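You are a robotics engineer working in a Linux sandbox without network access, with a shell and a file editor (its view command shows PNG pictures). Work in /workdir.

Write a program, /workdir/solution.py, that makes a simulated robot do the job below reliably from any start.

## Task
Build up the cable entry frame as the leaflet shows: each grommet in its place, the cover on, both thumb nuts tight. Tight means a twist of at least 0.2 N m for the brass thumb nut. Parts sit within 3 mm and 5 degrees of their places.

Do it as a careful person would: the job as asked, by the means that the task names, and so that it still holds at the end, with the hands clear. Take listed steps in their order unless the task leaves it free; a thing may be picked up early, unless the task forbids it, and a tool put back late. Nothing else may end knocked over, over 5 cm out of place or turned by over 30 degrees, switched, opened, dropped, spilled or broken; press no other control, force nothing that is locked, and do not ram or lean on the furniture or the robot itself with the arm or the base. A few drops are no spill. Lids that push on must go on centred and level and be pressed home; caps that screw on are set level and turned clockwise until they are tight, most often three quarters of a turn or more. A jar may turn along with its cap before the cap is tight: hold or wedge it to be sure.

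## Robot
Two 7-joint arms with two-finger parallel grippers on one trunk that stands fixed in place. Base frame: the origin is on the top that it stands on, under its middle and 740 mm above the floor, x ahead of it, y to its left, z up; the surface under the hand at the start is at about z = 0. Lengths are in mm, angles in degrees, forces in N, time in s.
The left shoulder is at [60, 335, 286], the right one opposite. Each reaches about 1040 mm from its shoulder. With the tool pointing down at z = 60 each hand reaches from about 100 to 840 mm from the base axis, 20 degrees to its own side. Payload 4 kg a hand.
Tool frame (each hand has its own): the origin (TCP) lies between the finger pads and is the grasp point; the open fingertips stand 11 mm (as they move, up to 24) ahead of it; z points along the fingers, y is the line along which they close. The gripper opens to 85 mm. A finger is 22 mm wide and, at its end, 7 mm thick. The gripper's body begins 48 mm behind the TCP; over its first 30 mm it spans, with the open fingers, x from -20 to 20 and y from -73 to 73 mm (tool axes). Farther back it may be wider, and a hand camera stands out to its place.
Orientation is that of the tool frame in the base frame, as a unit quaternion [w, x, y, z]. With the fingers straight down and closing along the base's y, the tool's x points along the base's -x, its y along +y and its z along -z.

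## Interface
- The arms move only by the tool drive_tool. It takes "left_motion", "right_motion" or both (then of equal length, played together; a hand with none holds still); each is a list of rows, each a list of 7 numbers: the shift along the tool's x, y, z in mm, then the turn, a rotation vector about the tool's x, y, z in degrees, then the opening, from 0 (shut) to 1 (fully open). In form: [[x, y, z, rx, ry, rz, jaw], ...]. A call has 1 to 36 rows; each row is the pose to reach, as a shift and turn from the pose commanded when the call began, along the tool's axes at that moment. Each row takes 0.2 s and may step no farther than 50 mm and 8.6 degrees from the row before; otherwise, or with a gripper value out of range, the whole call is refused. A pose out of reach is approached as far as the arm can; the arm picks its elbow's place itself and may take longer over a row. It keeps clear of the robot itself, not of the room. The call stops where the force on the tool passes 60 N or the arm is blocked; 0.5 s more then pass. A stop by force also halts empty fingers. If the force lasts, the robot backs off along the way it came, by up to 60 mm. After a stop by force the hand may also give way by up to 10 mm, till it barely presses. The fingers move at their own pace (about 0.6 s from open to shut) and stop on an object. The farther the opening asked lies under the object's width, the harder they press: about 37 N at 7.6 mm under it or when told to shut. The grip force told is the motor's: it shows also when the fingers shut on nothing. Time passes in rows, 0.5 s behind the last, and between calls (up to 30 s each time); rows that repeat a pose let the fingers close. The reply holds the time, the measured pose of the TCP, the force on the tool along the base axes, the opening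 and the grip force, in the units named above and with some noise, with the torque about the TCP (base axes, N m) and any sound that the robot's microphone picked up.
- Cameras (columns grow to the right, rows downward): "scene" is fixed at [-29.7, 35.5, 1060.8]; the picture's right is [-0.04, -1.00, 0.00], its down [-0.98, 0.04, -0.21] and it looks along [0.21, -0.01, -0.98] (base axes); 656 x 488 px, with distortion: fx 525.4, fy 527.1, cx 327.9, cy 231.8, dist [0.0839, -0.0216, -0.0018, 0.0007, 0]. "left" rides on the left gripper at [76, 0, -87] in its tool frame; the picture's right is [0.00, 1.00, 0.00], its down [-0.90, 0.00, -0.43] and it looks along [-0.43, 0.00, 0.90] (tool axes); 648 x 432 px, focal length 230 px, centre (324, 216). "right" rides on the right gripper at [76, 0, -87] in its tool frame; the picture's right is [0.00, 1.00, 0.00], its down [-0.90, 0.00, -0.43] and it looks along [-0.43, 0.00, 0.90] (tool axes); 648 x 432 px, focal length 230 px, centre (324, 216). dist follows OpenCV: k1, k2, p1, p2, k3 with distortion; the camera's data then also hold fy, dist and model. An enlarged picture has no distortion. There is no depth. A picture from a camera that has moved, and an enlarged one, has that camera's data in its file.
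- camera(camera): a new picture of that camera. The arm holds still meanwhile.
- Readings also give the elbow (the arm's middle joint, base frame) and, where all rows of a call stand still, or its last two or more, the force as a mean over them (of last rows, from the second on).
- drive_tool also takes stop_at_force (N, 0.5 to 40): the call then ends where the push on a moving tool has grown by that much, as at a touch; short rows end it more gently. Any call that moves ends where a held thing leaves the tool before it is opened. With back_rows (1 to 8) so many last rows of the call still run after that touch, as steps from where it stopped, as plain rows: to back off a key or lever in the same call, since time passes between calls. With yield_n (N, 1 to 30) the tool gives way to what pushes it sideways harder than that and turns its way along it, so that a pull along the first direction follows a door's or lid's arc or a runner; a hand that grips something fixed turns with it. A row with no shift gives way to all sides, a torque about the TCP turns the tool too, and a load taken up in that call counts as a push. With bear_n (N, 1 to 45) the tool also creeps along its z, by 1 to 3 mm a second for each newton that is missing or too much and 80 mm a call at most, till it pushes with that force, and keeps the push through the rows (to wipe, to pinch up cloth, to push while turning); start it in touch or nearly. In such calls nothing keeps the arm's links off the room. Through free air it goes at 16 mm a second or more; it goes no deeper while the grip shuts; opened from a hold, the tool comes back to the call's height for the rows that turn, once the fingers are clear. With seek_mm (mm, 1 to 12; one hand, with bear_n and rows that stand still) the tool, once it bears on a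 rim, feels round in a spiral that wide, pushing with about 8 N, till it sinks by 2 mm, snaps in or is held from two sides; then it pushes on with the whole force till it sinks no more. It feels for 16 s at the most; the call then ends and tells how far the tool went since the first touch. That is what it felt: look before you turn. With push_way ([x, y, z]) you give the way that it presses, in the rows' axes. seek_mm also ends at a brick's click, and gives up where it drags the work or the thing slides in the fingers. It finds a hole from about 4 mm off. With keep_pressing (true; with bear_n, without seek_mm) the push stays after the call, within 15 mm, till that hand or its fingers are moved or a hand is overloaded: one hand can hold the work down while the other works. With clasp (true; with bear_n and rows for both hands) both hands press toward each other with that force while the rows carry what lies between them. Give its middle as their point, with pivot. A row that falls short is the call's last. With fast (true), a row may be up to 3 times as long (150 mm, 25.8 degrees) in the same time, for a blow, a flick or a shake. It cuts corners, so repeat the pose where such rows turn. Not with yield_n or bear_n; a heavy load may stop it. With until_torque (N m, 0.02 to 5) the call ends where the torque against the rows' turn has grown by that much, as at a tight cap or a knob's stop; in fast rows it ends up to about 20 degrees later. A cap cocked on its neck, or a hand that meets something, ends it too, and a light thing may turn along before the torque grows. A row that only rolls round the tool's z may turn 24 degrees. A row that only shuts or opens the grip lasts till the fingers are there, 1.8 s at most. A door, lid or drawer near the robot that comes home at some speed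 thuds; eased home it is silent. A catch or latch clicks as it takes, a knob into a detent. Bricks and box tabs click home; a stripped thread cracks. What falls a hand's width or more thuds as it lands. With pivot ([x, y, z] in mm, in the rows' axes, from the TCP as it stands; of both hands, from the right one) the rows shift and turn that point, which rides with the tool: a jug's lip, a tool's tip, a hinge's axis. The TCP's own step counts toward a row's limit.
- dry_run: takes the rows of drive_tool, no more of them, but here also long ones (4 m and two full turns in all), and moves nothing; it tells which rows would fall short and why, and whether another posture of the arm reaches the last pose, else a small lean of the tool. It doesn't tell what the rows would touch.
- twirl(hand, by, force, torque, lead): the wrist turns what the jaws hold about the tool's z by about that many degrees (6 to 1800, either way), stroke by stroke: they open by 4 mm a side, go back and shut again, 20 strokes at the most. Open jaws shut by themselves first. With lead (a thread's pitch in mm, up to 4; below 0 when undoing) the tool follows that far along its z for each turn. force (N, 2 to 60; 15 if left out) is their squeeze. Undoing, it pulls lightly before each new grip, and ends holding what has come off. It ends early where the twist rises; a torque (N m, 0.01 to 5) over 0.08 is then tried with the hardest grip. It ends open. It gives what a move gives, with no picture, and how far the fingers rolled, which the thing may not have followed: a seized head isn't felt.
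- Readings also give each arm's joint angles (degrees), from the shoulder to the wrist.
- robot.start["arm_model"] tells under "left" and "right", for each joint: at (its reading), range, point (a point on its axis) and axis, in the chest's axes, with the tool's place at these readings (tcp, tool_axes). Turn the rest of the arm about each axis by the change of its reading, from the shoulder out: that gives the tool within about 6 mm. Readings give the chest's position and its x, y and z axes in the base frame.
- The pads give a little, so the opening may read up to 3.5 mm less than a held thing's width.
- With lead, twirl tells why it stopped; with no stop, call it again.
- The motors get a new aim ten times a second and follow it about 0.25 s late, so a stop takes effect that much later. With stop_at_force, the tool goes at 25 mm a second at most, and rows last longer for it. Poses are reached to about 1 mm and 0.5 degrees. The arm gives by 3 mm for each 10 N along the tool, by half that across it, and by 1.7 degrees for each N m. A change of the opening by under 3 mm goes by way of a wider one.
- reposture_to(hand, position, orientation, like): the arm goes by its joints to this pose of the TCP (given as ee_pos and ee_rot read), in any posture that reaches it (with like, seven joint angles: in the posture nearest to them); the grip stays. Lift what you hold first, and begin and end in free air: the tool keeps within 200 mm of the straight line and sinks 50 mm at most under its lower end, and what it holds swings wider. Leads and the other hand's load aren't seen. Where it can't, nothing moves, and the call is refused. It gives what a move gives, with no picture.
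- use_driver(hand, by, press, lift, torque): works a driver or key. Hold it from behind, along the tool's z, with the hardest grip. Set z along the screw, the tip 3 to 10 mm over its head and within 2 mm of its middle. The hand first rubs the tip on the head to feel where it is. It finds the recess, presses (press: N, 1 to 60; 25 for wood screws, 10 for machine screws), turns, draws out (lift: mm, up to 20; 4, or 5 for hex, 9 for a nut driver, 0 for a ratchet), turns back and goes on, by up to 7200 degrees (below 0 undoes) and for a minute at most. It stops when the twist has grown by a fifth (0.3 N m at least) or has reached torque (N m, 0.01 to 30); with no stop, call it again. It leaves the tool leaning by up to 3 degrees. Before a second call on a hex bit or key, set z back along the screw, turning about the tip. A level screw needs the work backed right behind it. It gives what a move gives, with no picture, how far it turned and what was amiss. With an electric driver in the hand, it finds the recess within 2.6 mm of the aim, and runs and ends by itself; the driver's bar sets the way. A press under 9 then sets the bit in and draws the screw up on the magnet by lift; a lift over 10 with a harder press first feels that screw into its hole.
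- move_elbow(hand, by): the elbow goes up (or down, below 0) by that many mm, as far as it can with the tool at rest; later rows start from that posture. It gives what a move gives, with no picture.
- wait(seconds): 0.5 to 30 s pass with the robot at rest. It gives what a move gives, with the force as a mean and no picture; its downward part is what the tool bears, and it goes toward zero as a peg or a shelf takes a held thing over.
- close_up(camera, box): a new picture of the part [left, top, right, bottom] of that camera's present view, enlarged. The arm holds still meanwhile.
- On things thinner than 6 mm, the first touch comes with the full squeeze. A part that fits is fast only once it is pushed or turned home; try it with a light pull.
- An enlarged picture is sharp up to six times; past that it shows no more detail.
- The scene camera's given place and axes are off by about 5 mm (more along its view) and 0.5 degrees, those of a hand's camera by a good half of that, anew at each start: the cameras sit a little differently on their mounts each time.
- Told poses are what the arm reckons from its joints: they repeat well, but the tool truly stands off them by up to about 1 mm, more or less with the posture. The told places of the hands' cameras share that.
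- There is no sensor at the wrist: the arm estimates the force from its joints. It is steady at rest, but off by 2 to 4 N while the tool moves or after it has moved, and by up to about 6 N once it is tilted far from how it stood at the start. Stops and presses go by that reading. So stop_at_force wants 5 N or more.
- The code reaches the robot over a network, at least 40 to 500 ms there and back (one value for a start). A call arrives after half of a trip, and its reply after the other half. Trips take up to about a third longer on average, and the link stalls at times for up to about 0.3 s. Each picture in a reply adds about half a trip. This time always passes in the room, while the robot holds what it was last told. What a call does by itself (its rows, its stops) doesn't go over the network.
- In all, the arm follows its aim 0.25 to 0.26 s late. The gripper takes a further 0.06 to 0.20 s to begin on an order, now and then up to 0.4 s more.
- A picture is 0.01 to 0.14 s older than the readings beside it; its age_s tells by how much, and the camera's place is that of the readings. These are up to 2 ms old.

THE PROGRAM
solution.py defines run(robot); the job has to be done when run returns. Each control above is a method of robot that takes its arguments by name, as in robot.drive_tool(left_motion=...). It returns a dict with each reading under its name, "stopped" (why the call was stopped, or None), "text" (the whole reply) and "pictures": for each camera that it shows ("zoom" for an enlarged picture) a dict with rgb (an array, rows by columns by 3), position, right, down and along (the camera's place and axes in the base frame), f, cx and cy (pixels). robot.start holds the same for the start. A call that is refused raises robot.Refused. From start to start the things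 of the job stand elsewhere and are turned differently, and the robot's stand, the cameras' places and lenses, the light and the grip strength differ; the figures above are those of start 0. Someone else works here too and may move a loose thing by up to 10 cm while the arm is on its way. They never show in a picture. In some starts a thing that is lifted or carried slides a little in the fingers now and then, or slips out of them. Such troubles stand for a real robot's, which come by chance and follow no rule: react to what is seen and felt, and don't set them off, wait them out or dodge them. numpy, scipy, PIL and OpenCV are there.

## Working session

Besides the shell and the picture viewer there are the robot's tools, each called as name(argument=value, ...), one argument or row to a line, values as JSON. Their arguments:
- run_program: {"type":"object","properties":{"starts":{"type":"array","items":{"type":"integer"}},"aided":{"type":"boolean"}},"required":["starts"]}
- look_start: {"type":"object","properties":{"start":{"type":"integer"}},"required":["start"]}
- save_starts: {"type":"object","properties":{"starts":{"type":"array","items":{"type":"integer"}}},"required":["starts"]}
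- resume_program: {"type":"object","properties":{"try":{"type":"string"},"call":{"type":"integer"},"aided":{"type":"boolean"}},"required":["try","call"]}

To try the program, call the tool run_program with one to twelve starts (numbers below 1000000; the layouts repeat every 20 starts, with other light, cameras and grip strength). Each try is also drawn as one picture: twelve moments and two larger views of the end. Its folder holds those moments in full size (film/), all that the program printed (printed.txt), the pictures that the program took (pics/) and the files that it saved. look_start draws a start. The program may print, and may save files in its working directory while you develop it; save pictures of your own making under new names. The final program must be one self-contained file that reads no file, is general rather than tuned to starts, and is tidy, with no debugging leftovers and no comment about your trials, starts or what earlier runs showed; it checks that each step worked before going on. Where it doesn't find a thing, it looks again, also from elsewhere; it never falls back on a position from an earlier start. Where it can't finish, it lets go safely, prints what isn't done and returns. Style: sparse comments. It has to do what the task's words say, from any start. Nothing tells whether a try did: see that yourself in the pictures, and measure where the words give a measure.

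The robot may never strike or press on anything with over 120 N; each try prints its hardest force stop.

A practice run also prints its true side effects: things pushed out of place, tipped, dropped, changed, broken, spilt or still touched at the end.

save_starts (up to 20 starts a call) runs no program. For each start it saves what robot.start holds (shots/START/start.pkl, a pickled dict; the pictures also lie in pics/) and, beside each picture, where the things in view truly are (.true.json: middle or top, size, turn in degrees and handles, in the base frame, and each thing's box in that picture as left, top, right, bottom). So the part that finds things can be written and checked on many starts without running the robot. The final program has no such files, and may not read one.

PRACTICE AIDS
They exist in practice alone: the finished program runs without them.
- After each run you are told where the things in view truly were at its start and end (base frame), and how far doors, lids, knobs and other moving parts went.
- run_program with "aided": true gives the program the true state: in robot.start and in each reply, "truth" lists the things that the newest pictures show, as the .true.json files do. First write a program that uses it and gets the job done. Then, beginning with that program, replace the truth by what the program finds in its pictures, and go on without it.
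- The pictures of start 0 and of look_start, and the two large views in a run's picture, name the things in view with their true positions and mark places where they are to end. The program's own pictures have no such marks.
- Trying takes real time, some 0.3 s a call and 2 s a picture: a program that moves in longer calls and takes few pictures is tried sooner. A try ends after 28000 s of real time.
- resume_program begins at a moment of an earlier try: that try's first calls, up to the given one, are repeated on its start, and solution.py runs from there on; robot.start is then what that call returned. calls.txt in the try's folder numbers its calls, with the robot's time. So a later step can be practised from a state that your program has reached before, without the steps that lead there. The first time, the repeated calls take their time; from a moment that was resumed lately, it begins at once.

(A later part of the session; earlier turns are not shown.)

```bash
cd /workdir && cat src/30_fit.py src/35_find.py
```

```text
# ---------------------------------------------------------------- fitting shapes to pictures

class View:
    """A picture from a hand's camera, with the tool's pose and opening at that time."""

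    def __init__(self, picture, tool, mount, opening):
        self.rgb = picture["rgb"]
        self.f = picture["f"]
        self.centre = np.array([picture["cx"], picture["cy"]]) - 0.5
        self.tool, self.mount, self.opening = tool, mount, opening
        self.tone = cv2.GaussianBlur(np.log(self.rgb.astype(np.float32) + 25), (0, 0), 0.8)

    @property
    def camera(self):
        return self.tool @ self.mount

    def pixels(self, local):
        return self.centre + self.f * local[..., :2] / np.maximum(local[..., 2:], 1.0)

    def project(self, points):
        return self.pixels(apply(inv(self.camera), points))

    def inside(self, uv, margin=2):
        size = np.array(self.rgb.shape[1::-1])
        return ((uv >= margin) & (uv <= size - 1 - margin)).all(axis=-1)

    def on_level(self, uv, z):
        uv = np.asarray(uv, float)
        ray = np.concatenate([(uv - self.centre) / self.f, np.ones(uv.shape[:-1] + (1,))], axis=-1)
        ray, eye = ray @ self.camera[:3, :3].T, self.camera[:3, 3]
        return eye + ray * ((z - eye[2]) / np.minimum(ray[..., 2], -1e-6))[..., None]

    def free(self, points, screens=(), skin=-1.0):
        """Which of these points are in the picture and hidden by none of the screens."""
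        ok = self.inside(self.project(points))
        for thing in screens:
            back = inv(thing.pose)
            ok[ok] = ~thing.shape.hides(apply(back, self.camera[:3, 3]), apply(back, points[ok]), skin)
        return ok

    def screens(self, things, points, margin=12.0):
        """Those of the things, and the hand, that may hide something near the points."""
        uv = self.project(points)
        edge = margin * self.f / norm(points - self.camera[:3, 3]).min()
        boxes = [(t, self.project(t.corners)) for t in [*things, self.hand()]]
        return [t for t, box in boxes
                if (box.max(axis=0) > uv.min(axis=0) - edge).all() and (box.min(axis=0) < uv.max(axis=0) + edge).all()]

    def hand(self):
        return Thing(hand_shape(round(self.opening * 2) / 2), self.tool)


def sample(image, uv):
    flat = np.asarray(uv, np.float32).reshape(-1, 2)
    rows = np.concatenate([flat, np.zeros((-len(flat) % 512, 2), np.float32)]).reshape(-1, 512, 2)
    got = cv2.remap(image, rows, None, cv2.INTER_LINEAR, borderMode=cv2.BORDER_REPLICATE)
    return got.reshape((-1,) + image.shape[2:])[:len(flat)].reshape(np.shape(uv)[:-1] + image.shape[2:])


def outline(view, shape, local, screens):
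    """The edge points of a shape, posed in the camera's frame, that the picture shows."""
    i = shape.seen_from(inv(local)[:3, 3])
    i = i[view.free(apply(view.camera @ local, shape.points[i]), screens)]
    p = apply(local, shape.points[i])
    uv = view.pixels(p)
    along = view.pixels(p + 0.1 * shape.tangents[i] @ local[:3, :3].T) - uv
    size = norm(along) / 0.1 * p[:, 2] / view.f
    keep = size > 0.2
    along = unit(along[keep])
    return i[keep], uv[keep], along[:, ::-1] * [-1, 1], np.minimum(size[keep], 1), view.f / p[keep, 2]


def nearest_edges(view, uv, normals, reach):
    """Offset (px) and strength of the picture's edge that best continues each model edge."""
    steps = np.arange(-np.ceil(reach) - 2, np.ceil(reach) + 3)
    line = uv[:, None] + steps[:, None] * normals[:, None]
    along = (normals[:, ::-1] * [1, -1])[:, None]
    tone = np.mean([sample(view.tone, line + k * along) for k in (-3, -1.5, 0, 1.5, 3)], axis=0)
    slope = norm(tone[:, 2:] - tone[:, :-2]) / 2
    left, mid, right = slope[:, :-2], slope[:, 1:-1], slope[:, 2:]
    merit = np.sqrt(mid) * (mid >= left) * (mid >= right) * np.exp(-1.5 * (steps[2:-2] / reach) ** 2)
    best = np.arange(len(uv)), merit.argmax(axis=1)
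    bend = np.minimum(left[best] - 2 * mid[best] + right[best], -1e-9)
    offset = steps[2:-2][best[1]] + np.clip((left[best] - right[best]) / (2 * bend), -0.5, 0.5)
    return offset, mid[best] * (merit[best] > 0)


def fit(terms, spread, reaches=(3, 2, 1.2, 0.7, 0.5, 0.4)):
    """Finds the numbers x, each about 0 +- spread, that lay model edges on the pictures' edges.

    terms(x) lists (view, shape, its pose in the camera's frame, screens).
    Returns x and the share of the model's edges that the pictures bear out.
    """
    spread = np.asarray(spread, float)
    x, support = np.zeros(len(spread)), 0.0
    for reach in reaches:
        found = []
        for view, shape, local, screens in terms(x):
            i, uv, normals, size, scale = outline(view, shape, local, screens)
            if len(i) == 0:
                found.append((shape.points[i], uv, normals, size, size, size + 1))
                continue
            offset, strength = nearest_edges(view, uv, normals, max(2.0, reach * np.median(scale)))
            trust = np.clip((strength - 0.012) / 0.03, 0, 1)
            found.append((shape.points[i], uv + offset[:, None] * normals, normals, size, trust, scale))
        size, trust, scale = (np.concatenate([f[k] for f in found]) for k in (3, 4, 5))
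        if len(size) < 8:
            return x, 0.0

        def misfit(y):
            return np.concatenate([((view.pixels(apply(local, f[0])) - f[1]) * f[2]).sum(axis=1)
                                   for (view, _, local, _), f in zip(terms(y), found)]) / scale

        error = misfit(x)
        slopes = np.stack([(misfit(x + 0.01 * e) - error) / 0.01 for e in np.eye(len(x))], axis=1)
        width, step = np.maximum(0.35 * reach, 0.6 / scale), np.zeros(len(x))
        for _ in range(5):
            weight = size * trust / (1 + ((error + slopes @ step) / width) ** 2) ** 2 / (3 * width) ** 2
            step = -np.linalg.solve(slopes.T @ (slopes * weight[:, None]) + np.diag(spread ** -2),
                                    slopes.T @ (weight * error) + x / spread ** 2)
        x = x + step
        close = np.abs(error + slopes @ step) < np.maximum(0.3, 1.0 / scale)
        support = (size * np.minimum(1, 3 * trust) * close).sum() / size.sum()
    return x, support


@lru_cache(4)
def edge_maps(view, slack):
    """For eight directions, how strong an edge lies within slack px of each pixel."""
    dx, dy = (cv2.Sobel(view.tone, cv2.CV_32F, *d, scale=0.125) for d in ((1, 0), (0, 1)))
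    xx, yy, xy = (dx * dx).sum(axis=2), (dy * dy).sum(axis=2), (dx * dy).sum(axis=2)
    direction = np.arctan2(2 * xy, xx - yy) / 2
    size = np.sqrt(xx + yy)
    floor = 1.5 * np.median(size)
    strength = np.maximum(size - floor, 0) / (size + floor + 0.02)
    disc = cv2.getStructuringElement(cv2.MORPH_ELLIPSE, (2 * int(slack) + 1,) * 2)
    maps = [cv2.dilate((strength * np.cos(direction - k * np.pi / 8) ** 12).astype(np.float32), disc)
            for k in range(8)]
    return np.stack([cv2.GaussianBlur(m, (0, 0), max(0.5, slack / 2)) for m in maps])


def search(view, shape, poses, shifts, slack, screens=(), keep=3):
    """The best of the poses, each tried at all shifts; slack is in mm."""
    back = inv(view.camera)
    maps = edge_maps(view, round(2 * slack * view.f / max(40, (back @ poses[0])[2, 3])) / 2)
    limit = np.array(view.rgb.shape[1::-1]) - 1
    ranked = []
    for T in poses:
        i, _, normals, size, _ = outline(view, shape, back @ T, screens)
        if len(i) < 20:
            continue
        few = slice(None, None, len(i) // 200 + 1)
        bins = np.round(np.arctan2(normals[few, 1], normals[few, 0]) * 8 / np.pi).astype(int) % 8
        uv = view.pixels(apply(back @ T, shape.points[i[few]]) + (shifts @ back[:3, :3].T)[:, None])
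        uv = np.clip(np.round(uv), 0, limit).astype(int)
        score = maps[bins, uv[..., 1], uv[..., 0]] @ size[few] / size[few].sum()
        ranked.append((score.max(), pose(shifts[score.argmax()]) @ T))
    return [T for _, T in sorted(ranked, key=lambda r: -r[0])[:keep]]


def grid(x, y, z=0.0, step=1.0):
    axes = [np.arange(-int(r / step), int(r / step) + 1) * step for r in (x, y, z)]
    return np.stack(np.meshgrid(*axes), axis=-1).reshape(-1, 3).astype(float)


def refine(views, shape, T, spread, screens=(), reaches=(2, 1.2, 0.7, 0.5, 0.4), axes=np.eye(4)):
    """Fits a shape near pose T; spread is that of its shift and turn along the axes."""
    def moved(x):
        return pose(T[:3, 3] + axes[:3, :3] @ x[:3], axes[:3, :3] @ x[3:]) @ pose(-T[:3, 3]) @ T

    shown = [(v, inv(v.camera), v.screens(screens, apply(T, shape.corners))) for v in views]
    x, support = fit(lambda x: [(v, shape, back @ moved(x), near) for v, back, near in shown], spread, reaches)
    return support, Thing(shape, moved(x))


def best_of(found):
    return max(found, key=lambda f: f[0], default=(0.0, None))


def find_mount(views):
    """Where the camera truly sits on the hand, from pictures of the finger pads."""
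    view, pads = views[0], [pads_shape(v.opening) for v in views]
    found = []
    for depth in range(-9, 10, 3):
        start = view.tool @ pose(depth * view.mount[:3, 2])
        across = grid(9, 9, step=0.75) @ view.camera[:3, :3].T
        for T in search(view, pads[0], [start], across, 0.6):
            rough = inv(T) @ view.camera
            x, support = fit(lambda x: [(v, s, inv(rough @ pose(x[:3], x[3:])), ()) for v, s in zip(views, pads)],
                             (3, 3, 3, 0.3, 0.3, 0.3), (1.5, 1, 0.6, 0.4, 0.3, 0.3))
            found.append((support, rough @ pose(x[:3], x[3:])))
    return best_of(found)



# ---------------------------------------------------------------- finding things on the bench

CORNER, SPAN = np.array([-60.0, -740.0]), (840, 1480)


def from_above(view, image, z, step):
    """A picture laid on the level z, with columns along x and rows along y, and what of it is seen."""
    lens = np.array([[view.f, 0, view.centre[0]], [0, view.f, view.centre[1]], [0, 0, 1]])
    level = np.array([[step, 0, CORNER[0]], [0, step, CORNER[1]], [0, 0, z], [0, 0, 1]])
    warp = dict(M=lens @ inv(view.camera)[:3] @ level, dsize=tuple(s // step for s in SPAN),
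                flags=cv2.INTER_LINEAR | cv2.WARP_INVERSE_MAP)
    seen = cv2.warpPerspective(np.ones(image.shape[:2], np.uint8), **warp)
    return cv2.warpPerspective(image, borderMode=cv2.BORDER_REPLICATE, **warp), cv2.erode(seen, np.ones((5, 5))) > 0


def peaks(score, apart, least):
    """Cells and places of the local maxima in a map of 2 mm cells, highest first."""
    cells = np.argwhere((score == ndimage.maximum_filter(score, apart)) & (score > least))
    return [(tuple(c), CORNER + 2 * c[::-1]) for c in cells[np.argsort(-score[tuple(cells.T)])]]


def edge_field(views, z):
    """The edges on the level z, as the cosine and sine of their doubled direction."""
    total, count = 0, 0
    for view in views:
        tone, seen = from_above(view, view.tone, z, 1)
        dx, dy = (cv2.Sobel(tone, cv2.CV_32F, *d, scale=0.125) for d in ((1, 0), (0, 1)))
        doubled = np.dstack([(dy * dy - dx * dx).sum(axis=2), -2 * (dx * dy).sum(axis=2)])
        size = np.sqrt(norm(doubled))
        floor = 1.5 * np.median(size[seen])
        total += unit(doubled) * (seen * np.maximum(size - floor, 0) / (size + floor + 0.02))[..., None]
        count += seen
    field = cv2.GaussianBlur((total / np.maximum(count, 1)[..., None]).astype(np.float32), (0, 0), 1.3)
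    return cv2.split(field[::2, ::2])


def rectangle(length, width):
    corners = np.array([(-1, -1), (1, -1), (1, 1), (-1, 1)]) * (length / 2, width / 2)
    return [(a, b, 1) for a, b in zip(corners, np.roll(corners, -1, axis=0))]


def match_lines(field, lines, yaws, count):
    """The poses on the bench at which the lines (ends, weight) lie best on edges."""
    size = int(max(norm(np.array(line[:2])).max() for line in lines) / 2) + 2
    best, which = np.zeros_like(field[0]), np.zeros_like(field[0])
    for yaw in yaws:
        kernel = np.zeros((2, 2 * size + 1, 2 * size + 1), np.float32)
        for *ends, weight in lines:
            a, b = ends @ at(yaw=yaw)[:2, :2].T
            cells = np.round(np.linspace(a, b, int(2 * norm(b - a))) / 2).astype(int) + size
            doubled = 2 * np.arctan2(*(b - a)[::-1])
            for part, value in zip(kernel, (np.cos(doubled), np.sin(doubled))):
                np.add.at(part, (cells[:, 1], cells[:, 0]), weight * value)
        score = sum(cv2.filter2D(f, -1, k, borderType=cv2.BORDER_CONSTANT) for f, k in zip(field, kernel))
        which[score > best] = yaw
        best = np.maximum(best, score)
    return [at(*place, 0, which[cell]) for cell, place in peaks(best, 15, 0)[:count]]


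def spots(view):
    """Places where something of a part's size stands out from all that lies round it."""
    rgb, seen = from_above(view, cv2.GaussianBlur(view.rgb, (0, 0), 1.2), 12, 2)
    tone = np.log(cv2.medianBlur(rgb, 5).astype(np.float32) + 25)
    steps = [np.round([13 * np.cos(a), 13 * np.sin(a)]).astype(int) for a in np.arange(16) * np.pi / 8]
    unlike = np.sort([norm(np.roll(tone, s, (0, 1)) - tone) for s in steps], axis=0)[2:5].mean(axis=0)
    score = cv2.GaussianBlur(np.minimum(unlike, 0.3), (0, 0), 3.5) * cv2.erode(seen.astype(np.uint8), np.ones((9, 9)))
    return [np.r_[place, 12] for _, place in peaks(score, 9, 0.19)]


def hue(tone):
    return tone[..., :2] - tone[..., 1:]


def bench_tone(view):
    """The bench is the bluest large area of a wide picture, and the measure for all colours."""
    tone = view.tone[4::8, 4::8].reshape(-1, 3)
    blueness = -hue(tone).max(axis=1)
    alike = blueness > np.percentile(blueness, 85)
    for _ in range(3):
        alike = norm(hue(tone) - np.median(hue(tone[alike]), axis=0)) < 0.06
    return np.median(tone[alike], axis=0)


def bare_bench(views):
    """A map in 2 mm cells of where the pictures show the bench's own top."""
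    votes = 0
    for view in views:
        tone, seen = from_above(view, cv2.GaussianBlur(view.tone, (0, 0), 1.5) - bench_tone(view), 0, 2)
        votes += seen * np.where((norm(hue(tone)) < 0.08) & (tone.mean(axis=2) > -0.6), 1.1, -1)
    labels, _ = ndimage.label(ndimage.binary_opening(ndimage.binary_closing(votes > 0), iterations=2))
    sizes = np.bincount(labels.ravel())
    return (labels > 0) & (sizes[labels] > 0.1 * sizes[1:].max(initial=0))


def cells_of(mask):
    return CORNER + 2 * np.argwhere(mask)[:, ::-1]


def resting(shape, turn):
    """The height of a shape's middle when it lies on a level in this orientation."""
    return -(shape.corners @ turn[2, :3]).min()


def kind_of(view, part):
    """A part's kind by its shape and the colour of its top, or None if they do not agree."""
    top = part.place + grid(7, 7, step=1.5) + [0, 0, resting(part.shape, part.pose)]
    tone = np.median(sample(view.tone, view.project(top)), axis=0) - bench_tone(view)
    tint, light = hue(tone) - NEUTRAL, tone.mean()
    for kind, full in TINTS.items():
        share = tint @ full / np.dot(full, full)
        if (kind == "nut") == (part.shape is NUT) and norm(tint - share * np.array(full)) < 0.07 + 0.14 * share:
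            if share > 0.3 or (kind == "nut" and share > 0.02 and light > 0.15):
                return kind
    if part.shape is GROMMET and norm(tint) < 0.06:
        return "grey" if light > -0.22 else "black"
    return None


def floor_under(spot, things):
    """The height of the flat thing that lies under a spot, or of the bench."""
    levels = np.c_[np.tile(spot[:2], (16, 1)), np.arange(16) + 0.5]
    inside = [t.shape.distance(apply(inv(t.pose), levels)) < 0 for t in things]
    return int(np.argmin(np.any(inside, axis=0)))


def recognise(view, shape, spot, floor, screens, leans=(0,)):
    """The (support, thing) of this shape that best explains what lies near a spot of the picture."""
    uv, found = view.project(spot), []
    near = view.screens(screens, spot[None], 30 + norm(shape.high))
    grain = max(0.7, 1.6 * norm(spot - view.camera[:3, 3]) / view.f)
    tilts = [at(yaw=way) @ pose(turn=(lean, 0, 0)) @ at(yaw=-way)
             for lean in leans for way in range(0, 360 if lean else 1, 45)]
    for k, (turn, period) in enumerate(RESTS[shape]):
        turns = [tilt @ at(yaw=yaw) @ turn for tilt in tilts
                 for yaw in np.arange(0, period or 1, min(15, 300 / norm(shape.high)))]
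        poses = [pose(view.on_level(uv, floor + resting(shape, T))) @ T for T in turns]
        for T in search(view, shape, poses, grid(15, 15, step=1.25 * grain), grain, near, len(leans) + (k == 0)):
            support, thing = refine([view], shape, T, (3, 3, 2, 4, 4, 8), near)
            found.append((support - 0.1 * (k > 0), thing))
    return best_of(found)


def in_hand(view, part):
    """The (support, thing) of a held part, which may have slid and turned between the pads."""
    turns = [pose(part.place, a * view.tool[:3, 1]) @ pose(-part.place) @ part.pose for a in range(-30, 31, 5)]
    starts = search(view, part.shape, turns, grid(12, 0, 12, 0.8) @ view.tool[:3, :3].T, 0.7, [view.hand()])
    return best_of(refine([view], part.shape, T, (2, 1, 2, 1.5, 3, 1.5), axes=view.tool) for T in [part.pose, *starts])


def find_large(views, shape, guesses, spread, screens=()):
    """The guessed poses, fitted to the pictures, as (support, thing) pairs."""
    for T in guesses:
        shown = np.array([v.inside(v.project(apply(T, shape.skin))) for v in views])
        if shown.any(axis=0).mean() > 0.4:
            showing = [v for v, points in zip(views, shown) if points.mean() > 0.15]
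            yield refine(showing, shape, T, spread, screens, (5, 3, 2, 1.2, 0.8))


def distinct(found, least, apart):
    """The things with enough support, best first, without those that were found twice."""
    things = []
    for support, thing in sorted(found, key=lambda f: -f[0]):
        if support > least and all(norm(thing.place - other.place) > apart for other in things):
            things.append(thing)
    return things


def find_frame(views, field):
    guesses = match_lines(field, rectangle(228, 68), range(-180, 0, 3), 4)
    return distinct(find_large(views, FRAME, guesses, (3, 3, 1, 0.3, 0.3, 3)), 0.55, 0)[:1]


def find_leaflet(views, far):
    lines = [(np.array([a, -96.5]), np.array([b, -96.5]), weight)
             for a, b, weight in ((-210, 210, 1), (-270, -214, -2), (214, 270, -2))]
    guesses = [T @ at(x) for T in match_lines(edge_field(views, 3), lines, range(-150, -30), 4) for x in (-7, 0, 7)]
    found = find_large(views, LEAFLET, [T for T in guesses if T[0, 3] < far - 40], (6, 6, 1, 0.3, 0.3, 2))
    return distinct(found, 0.45, 0)[:1]


def find_trays(views, field, screens):
    guesses = match_lines(field, rectangle(168, 138), range(0, 180, 3), 3)
    return distinct(find_large(views, TRAY, guesses, (3, 3, 0.5, 0.3, 0.3, 3), screens), 0.45, 120)[:2]


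def find_covers(views, field, things):
    guesses = [at(z=floor_under(T[:3, 3], things) + resting(COVER, turn)) @ T @ turn
               for T in match_lines(field, rectangle(170, 20), range(0, 180, 3), 5) for turn, _ in RESTS[COVER]]
    found = find_large(views, COVER, guesses, (3, 3, 2, 2, 2, 3), [t for t in things if t.shape is not TRAY])
    return [Thing(COVER, t.pose, "cover") for t in distinct(found, 0.7, 0)[:1]]


def find_parts(views, bench, things):
    """The grommets and nuts that lie on the bench, the surest first."""
    rim = cv2.convexHull(cells_of(bench).astype(np.float32))
    screens = [t for t in things if t.shape is not TRAY]
    found = []
    for view in views:
        for spot in spots(view):
            if cv2.pointPolygonTest(rim, tuple(spot[:2]), True) < 0 or not view.free(spot[None], screens)[0]:
                continue
            for shape in (GROMMET, NUT):
                support, part = recognise(view, shape, spot, floor_under(spot, things), screens)
                if part and all(t.shape.distance(apply(inv(t.pose), [part.place]))[0] > 4 for t in things):
                    part.kind, part.support = kind_of(view, part), support
                    found += [(support, part)] if part.kind else []
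    return distinct(found, 0.42, 18)


def read_drawing(view, leaflet):
    """The colours in the drawing of the finished frame, by rows from the bottom and from the mark on."""
    def tones(points):
        return sample(view.tone, view.project(apply(leaflet.pose @ SHEET, points)))

    around = tones(DRAWN_CELLS.mean(axis=0) + grid(75, 50, step=2))
    paper = np.median(around[around.sum(axis=1) > np.percentile(around.sum(axis=1), 65)], axis=0)
    cells = tones(np.r_[DRAWN_CELLS, [DRAWN_MARK]][:, None] + grid(14, 14, step=1)[:, None, None] + grid(6, 6, step=2))
    unlike = np.stack([np.minimum(norm(cells - paper - ink), 0.5).mean(axis=2) for ink in INKS.values()], axis=2)
    choice = np.c_[unlike[:, :-1, :-1].argmin(axis=2), np.full(len(unlike), len(INKS) - 1)]
    left = np.take_along_axis(unlike, choice[..., None], axis=2)[..., 0]
    best = left.sum(axis=1).argmin()
    names = [list(INKS)[k] for k in choice[best, :-1]]
    return [names[:5], names[5:]] if left[best].max() < 0.33 else None


def shows_mark(view, frame):
    mark, plain = (np.median(sample(view.tone, view.project(apply(frame.pose, grid(3, 0, 3) + (x, -10, 44.5)))), axis=0)
                   for x in (-STUD_X, STUD_X))
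    return hue(mark - plain).sum() > 0.3
```

```bash
cd /workdir && cat src/40_arm.py src/50_plan.py
```

```text
# ---------------------------------------------------------------- arms

UP = np.array([0.0, 0.0, 1.0])
DOWN = pose(turn=(0, 180, 0))
NUT_START = 125.0
MOUNT = pose((76.3, 0, -86.8), (0, -25.47, 0)) @ at(yaw=90)


class Trouble(Exception):
    pass


def hand_pose(position, yaw):
    """Fingers down; at yaw 0 the camera is on the side of the trunk."""
    return at(*position, yaw) @ DOWN


def heading(T):
    """A tool pose as a turn about the vertical and the lean that is left."""
    upright = T @ DOWN
    yaw = np.degrees(np.arctan2(upright[1, 0] - upright[0, 1], upright[0, 0] + upright[1, 1]))
    return yaw, turn_of(at(yaw=-yaw) @ upright)


class Arm:
    def __init__(self, robot, name):
        self.robot, self.name = robot, name
        self.side = 1 if name == "left" else -1
        joint = robot.start["arm_model"][name]["point"]
        self.shoulder = np.add(robot.start["chest position"], [*joint[0][:2], joint[1][2]])
        self.mount = MOUNT
        self.read(robot.start)
        self.aim = self.tool
        self.jaw = self.opening

    def read(self, reply):
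        w, *xyz = reply[self.name + "_ee_rot"]
        self.tool = pose(reply[self.name + "_ee_pos"], Rotation.from_quat([*xyz, w]).as_rotvec(degrees=True))
        self.opening = reply[self.name + "_opening"]
        self.force = np.array(reply[self.name + "_force"])
        self.torque = np.array(reply[self.name + "_torque"])
        self.wrist = reply[self.name + "_joint angles"][6]
        self.reply = reply
        self.stopped = reply["stopped"]

    def easy_yaw(self, position):
        """The yaw at which the wrist stands in the middle of its range."""
        x, y = np.subtract(position[:2], self.shoulder[:2])
        return np.degrees(np.arctan2(y, x)) + self.side * 168

    def wind(self, T):
        return wrap(heading(T)[0] - self.easy_yaw(T[:3, 3]))

    def path(self, goals, step=45.0, start=None):
        """Poses through the goals, with a halt at each, turning the way that the wrist allows."""
        poses, here = [], self.aim if start is None else start
        yaw = heading(here)[0]
        middle = self.easy_yaw(here[:3, 3]) - self.side * self.wrist
        yaw = middle + wrap(yaw - middle)
        for goal in goals:
            near = yaw + wrap(heading(goal)[0] - yaw)
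            far = self.easy_yaw(goal[:3, 3]) + self.wind(goal)
            end = near if abs(near - yaw) < 15 else far
            a, b = np.r_[here[:3, 3], yaw, heading(here)[1]], np.r_[goal[:3, 3], end, heading(goal)[1]]
            n = int(max(1, np.ceil(norm((b - a)[:3]) / step), np.ceil((abs(b - a)[3] + norm((b - a)[4:])) / 8)))
            leg = [at(*v[:4]) @ pose(turn=v[4:]) @ DOWN for v in np.linspace(a, b, n + 1)[1:]]
            poses += leg + leg[-1:] * (n > 1 and goal is not goals[-1])
            here, yaw = goal, end
        return poses

    def reaches(self, goals):
        poses = self.path(goals)
        rows = self.rows(poses, self.jaw)[::-(len(poses) // 30 + 1)][::-1]
        try:
            reply = self.robot.dry_run(**{self.name + "_motion": rows})
        except self.robot.Refused:
            return False
        return not any("fall short" in key for key in reply)

    def rows(self, poses, jaw):
        rows, before = [], np.zeros(3)
        for T in poses:
            step = inv(self.aim) @ T
            turn = turn_of(step)
            turn = min((turn + k * 360 * unit(turn) for k in (0, -1, 1)), key=lambda t: norm(t - before))
            rows.append([float(v) for v in (*step[:3, 3], *turn, np.clip(jaw / 85, 0, 1))])
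            before = turn
        return rows

    def after(self, reply, goal):
        """Takes in the reply to a move; tells whether the tool got to its goal."""
        self.read(reply)
        off = inv(goal) @ self.tool
        error = max(norm(off[:3, 3]), 2 * norm(turn_of(off)))
        self.aim = self.tool if self.stopped or error > 2 else goal @ pose(0.4 * off[:3, 3], 0.4 * turn_of(off))
        return not self.stopped and error < 6

    def follow(self, poses, **options):
        for part in np.array_split(np.array(poses), -(-len(poses) // 22)):
            reply = self.robot.drive_tool(**{self.name + "_motion": self.rows(part, self.jaw)}, **options)
            if not self.after(reply, part[-1]):
                return False
        return True

    def go(self, *goals, jaw=None, step=45.0, **options):
        self.jaw = self.jaw if jaw is None else jaw
        poses = self.path(goals or [self.aim], step)
        return self.follow(poses + poses[-1:], **options)

    def settle(self, goal, within=0.35):
        """Moves to a pose and takes out what the joints' friction leaves of the error."""
        there = self.go(goal, step=30)
        for _ in range(4):
            off = inv(goal) @ self.tool
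            if not there or (norm(off[:2, 3]) < within and norm(turn_of(off)) < within):
                break
            self.aim = self.tool
            there = self.go(goal)
        return there

    def check(self, done):
        if not done:
            raise Trouble(f"the {self.name} hand stopped: {self.stopped or 'it fell short of its goal'}")

    def look(self, points=None, margin=10.0, most=6.0):
        """A picture, enlarged on these points if any are given."""
        if points is None:
            picture = self.robot.camera(camera=self.name)["pictures"][self.name]
        else:
            whole = self.robot.start["pictures"][self.name]
            size = np.array(whole["rgb"].shape[1::-1])
            local = apply(inv(self.tool @ self.mount), points)
            uv = [whole["cx"], whole["cy"]] + whole["f"] * local[:, :2] / np.maximum(local[:, 2:], 20)
            edge = margin * whole["f"] / max(20, local[:, 2].min())
            low, high = np.maximum(uv.min(axis=0) - edge, 0), np.minimum(uv.max(axis=0) + edge, size)
            span = np.ceil(np.clip(((high - low) / size).max(), 1 / most, 1) * 216) / 216 * size
            corner = np.round(np.clip((low + high - span) / 2, 0, size - span))
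            window = [int(round(v)) for v in (*corner, *(corner + span))]
            picture = self.robot.close_up(camera=self.name, box=window)["pictures"]["zoom"]
        axes = Rotation.from_matrix(np.c_[picture["right"], picture["down"], picture["along"]]).as_matrix()
        tool = self.tool.copy()
        tool[:3, :3] = axes @ MOUNT[:3, :3].T
        return View(picture, tool, self.mount, self.opening)


# ---------------------------------------------------------------- planning grasps and ways

HOVER = 45.0
MARGINS = {LEAFLET: 8.0, WALL: 8.0, ARM_BASE: 12.0, TRUNK: 12.0}


@dataclass(eq=False)
class Grasp:
    arm: Arm
    tool: np.ndarray
    width: float
    jaw: float
    direct: bool


def closing_lines(part):
    """The (direction, width, way down, fit to go into the frame) of the ways to close on a part."""
    axes = part.pose[:3, :3].T
    if part.shape is NUT and abs(axes[2, 2]) > 0.7:
        return [(unit(np.cross(axes[2], at(yaw=yaw)[:3, 0])), 25.0, -axes[2] * np.sign(axes[2, 2]), axes[2, 2] > 0)
                for yaw in range(0, 360, 15)]
    if part.shape is NUT:
        across = unit(np.cross(axes[2], UP))
        return [(s * across, 25.0, -unit(np.cross(across, axes[2])), False) for s in (-1, 1)]
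    top = np.abs(axes[:, 2]).argmax()
    return [(s * axes[k], 2 * part.shape.high[k], -axes[top] * np.sign(axes[top, 2]), (k, top) == (1, 2))
            for k in range(3) if k != top and part.shape.high[k] < 20 for s in (-1, 1)]


def grips(part):
    """The (cost, tool pose, width, opening on the way in, direct) of all grips on a part."""
    middle = apply(part.pose, (0, 0, 2.5 * (part.shape is NUT)))
    for y, width, down, fits in closing_lines(part):
        for pitch in (0, 15, -15, 30, -30, 45, -45, 60, -60):
            z = Rotation.from_rotvec(pitch * y, degrees=True).apply(down)
            for (depth, shallow), (play, tight), aside in itertools.product(
                    ((5, 0), (2.5, 0.6), (0, 2), (-2, 4)), ((14, 0), (9, 1), (5, 3)),
                    (0, -20, 20, -40, 40) if part.shape is COVER else (0,)):
                T = np.eye(4)
                T[:3] = np.c_[np.cross(y, z), y, z, middle + aside * part.pose[:3, 0] - (tip_depth(width) - depth) * z]
                yield shallow + tight + abs(pitch) / 10 + abs(aside) / 10, T, width, width + play, fits and not pitch


def upward_lines(part, tool):
    """The directions of a part that should point up when it is next set down."""
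    z = np.array([0.0, 0.0, 1.0])
    if part.shape is NUT:
        across = unit(np.cross(z, part.pose[:3, :3].T @ tool[:3, 1]))
        return [across, -across] if part.pose[2, 2] < -0.7 else [z]
    if part.shape is COVER and tilt_of(part.pose) > 45:
        return [unit(part.pose[2, :3] + s * 1.1 * z) for s in (-1, 1)]
    return [z, -z]


def raised(part, line):
    """The part's orientation after the least turn that makes this direction of it point up."""
    now = part.pose[:3, :3] @ line
    angle = np.degrees(np.arccos(np.clip(now[2], -1, 1)))
    return pose(turn=angle * unit(np.cross(now, UP))) @ pose(-part.place) @ part.pose


class Scene:
    """What is known to stand on the bench, and the grasps and ways that it leaves free."""

    def __init__(self, arms):
        self.arms = arms
        self.body = [Thing(TRUNK, pose())] + [Thing(ARM_BASE, at(*arm.shoulder[:2])) for arm in arms]
        self.frame = self.leaflet = self.bench = None
        self.furniture, self.loose, self.fitted, self.failed = [], [], [], []

    def on_frame(self, seat):
        return seat.to(self.frame.pose @ seat.pose)

    def things(self, but=None):
        built = [self.frame, *map(self.on_frame, self.fitted)] if self.frame else []
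        return [t for t in (*self.body, *self.furniture, *built, *self.loose) if t is not but]

    def room(self, tool, opening, things, load=None, most=10.0):
        """How far the hand, and a load posed in its frame, keep from the things."""
        movers = [Thing(hand_shape(round(opening)), tool), Thing(LENS, tool)]
        if min(m.corners[:, 2].min() for m in movers) < 1.5:
            return -1.0
        for mover in movers + ([load.to(tool @ load.pose)] if load else []):
            for thing in things:
                margin = MARGINS.get(thing.shape, 0.0)
                most = min(most, thing.gap(mover, most + margin) - margin)
                if most < 0:
                    return most
        return most

    def strain(self, arm, tool):
        """A cost for how near a pose takes an arm to its limits, or to where it has failed."""
        span = norm(tool[:3, 3] - 310 * tool[:3, 2] - arm.shoulder)
        wind = abs(arm.wind(tool))
        if not 245 < span < 730 or wind > 155 or tool[2, 2] > -0.45:
            return np.inf
        again = sum(a is arm and norm((T - tool)[:3, 3]) < 12 and norm(turn_of(inv(T) @ tool)) < 12
                    for a, T in self.failed)
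        return max(0, 290 - span, span - 620) / 15 + max(0, wind - 100) / 15 + 15 * again

    def seatings(self, arm, load, seat, opening):
        """The tool poses that put a load into its seat, the easiest first."""
        target = self.on_frame(seat).pose
        flip = pose(turn=(0, 180, 0)) if load.pose[2, 2] > 0 and load.shape is not NUT else pose()
        tools = [target @ at(yaw=yaw) @ flip @ inv(load.pose) for yaw in range(0, 360, 10 if load.shape is NUT else 180)]
        tools = [T for T in tools if np.isfinite(self.strain(arm, T))]
        tools.sort(key=lambda T: abs(arm.wind(T) - (NUT_START if load.shape is NUT else 0)))
        near = [t for t in self.things() if t not in self.loose]
        return [T for T in tools[:2] if tilt_of(T) < 12 and self.room(T, opening - 2, near, most=1) > 0.3]

    def grasp(self, part, seat, active, direct, near=None):
        """The best (cost, grasp) on a part; one that is not direct needs a place to set it down."""
        things = [t for t in self.things(but=part) if t.gap(part, 330) < 330]
        options = []
        for cost, tool, width, jaw, fits in grips(part):
            if fits or not direct:
                for arm in self.arms:
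                    change = norm(turn_of(inv(arm.aim) @ tool)) if arm is active else 200
                    extra = min(change, 20) / 3 + change / 100 if near else change / 100
                    turning = 0 if direct or self.rights(part, tool) else 25
                    options.append((cost + extra + turning + self.strain(arm, tool), Grasp(arm, tool, width, jaw, direct)))
        best, rooms = (np.inf, None), {}
        for cost, g in sorted(options, key=lambda o: o[0]):
            if cost >= best[0]:
                break
            if id(g.tool) not in rooms:
                rooms[id(g.tool)] = min(self.room(g.tool, opening, things) for opening in (g.jaw, g.width))
            cost += max(0, 7 - rooms[id(g.tool)]) ** 2 / 5
            if rooms[id(g.tool)] > 1 and cost < best[0]:
                if not direct or self.seatings(g.arm, part.to(inv(g.tool) @ part.pose), seat, g.width):
                    best = cost, g
        return best

    @staticmethod
    def rights(part, tool):
        """The orientations to which this grip can turn the part on its way to standing upright."""
        turns = [raised(part, line) for line in upward_lines(part, tool)]
        return [T for T in turns if (T @ inv(part.pose) @ tool)[2, 2] < -0.6]

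    def set_downs(self, arm, load, seat):
        """Tool poses that put a load on a free part of the bench from where it can be taken again."""
        part = load.to(arm.tool @ load.pose)
        turns = self.rights(part, arm.tool) or [pose(-part.place) @ part.pose]
        free = 2 * ndimage.distance_transform_edt(self.bench).astype(np.float32)
        cells = np.argwhere(free[::12, ::12] > 28) * 12
        places = CORNER + 2 * cells[:, ::-1]
        costs = (norm(places - part.place[:2]) + norm(places - self.frame.place[:2])) / 8
        costs += np.maximum(0, 190 - places[:, 0]) / 2 - np.minimum(free[tuple(cells.T)], 55)
        things = self.things()
        for place in places[np.argsort(costs)[:120]]:
            options = [at(*place, resting(part.shape, turn), yaw) @ turn for turn in turns for yaw in range(0, 360, 20)]
            options = [T for T in options if self.strain(arm, T @ inv(load.pose)) < 3
                       and sample(free, (part.to(T).corners[:, :2] - CORNER) / 2).min() > 12]
            options.sort(key=lambda T: self.strain(arm, T @ inv(load.pose)) + norm(turn_of(inv(part.pose) @ T)) / 100)
            for T in options[:5]:
                tool, upright = T @ inv(load.pose), tilt_of(T) < 20 and (T[2, 2] > 0 or part.shape is not NUT)
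                if min(t.gap(part.to(T)) for t in things) > 20 and self.room(tool, arm.opening + 9, things) >= 10:
                    if not upright or self.grasp(part.to(T), seat, arm, True)[0] < 6:
                        yield tool
                        break

    def ways(self, arm, goal, opening, load):
        """Lists of poses that lead up, across and down to a goal, the best first."""
        here, things, rated = arm.aim, self.things(), []
        low = max(here[2, 3], goal[2, 3])
        middle = (here[:3, 3] + goal[:3, 3]) / 2
        for height, detour in itertools.product([low] + [z for z in (100, 150, 200, 260, 330) if z > low + 10],
                                                (None, 330, 260, 400)):
            ends = [at(z=height - T[2, 3]) @ T for T in (here, goal)]
            if detour:
                winds = [arm.wind(T) for T in ends]
                via = np.r_[detour, middle[1], height]
                ends.insert(1, hand_pose(via, arm.easy_yaw(via) + np.mean(winds)))
            length = 2 * height + sum(norm((a - b)[:3, 3]) for a, b in zip(ends, ends[1:])) + 60 * bool(detour)
            rated.append((length, ends))
        queue = [(length, k, False, ends) for k, (length, ends) in enumerate(rated)]
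        heapq.heapify(queue)
        while queue:
            cost, k, checked, ends = heapq.heappop(queue)
            if checked:
                yield ends + [goal]
                continue
            room = 20.0
            for T in arm.path(ends, 20, start=ends[0]):
                room = self.room(T, opening, things, load, room) if room > 0.5 else room
            if room > 0.5:
                heapq.heappush(queue, (cost + (20 - room) ** 2 * 2, k, True, ends))
```

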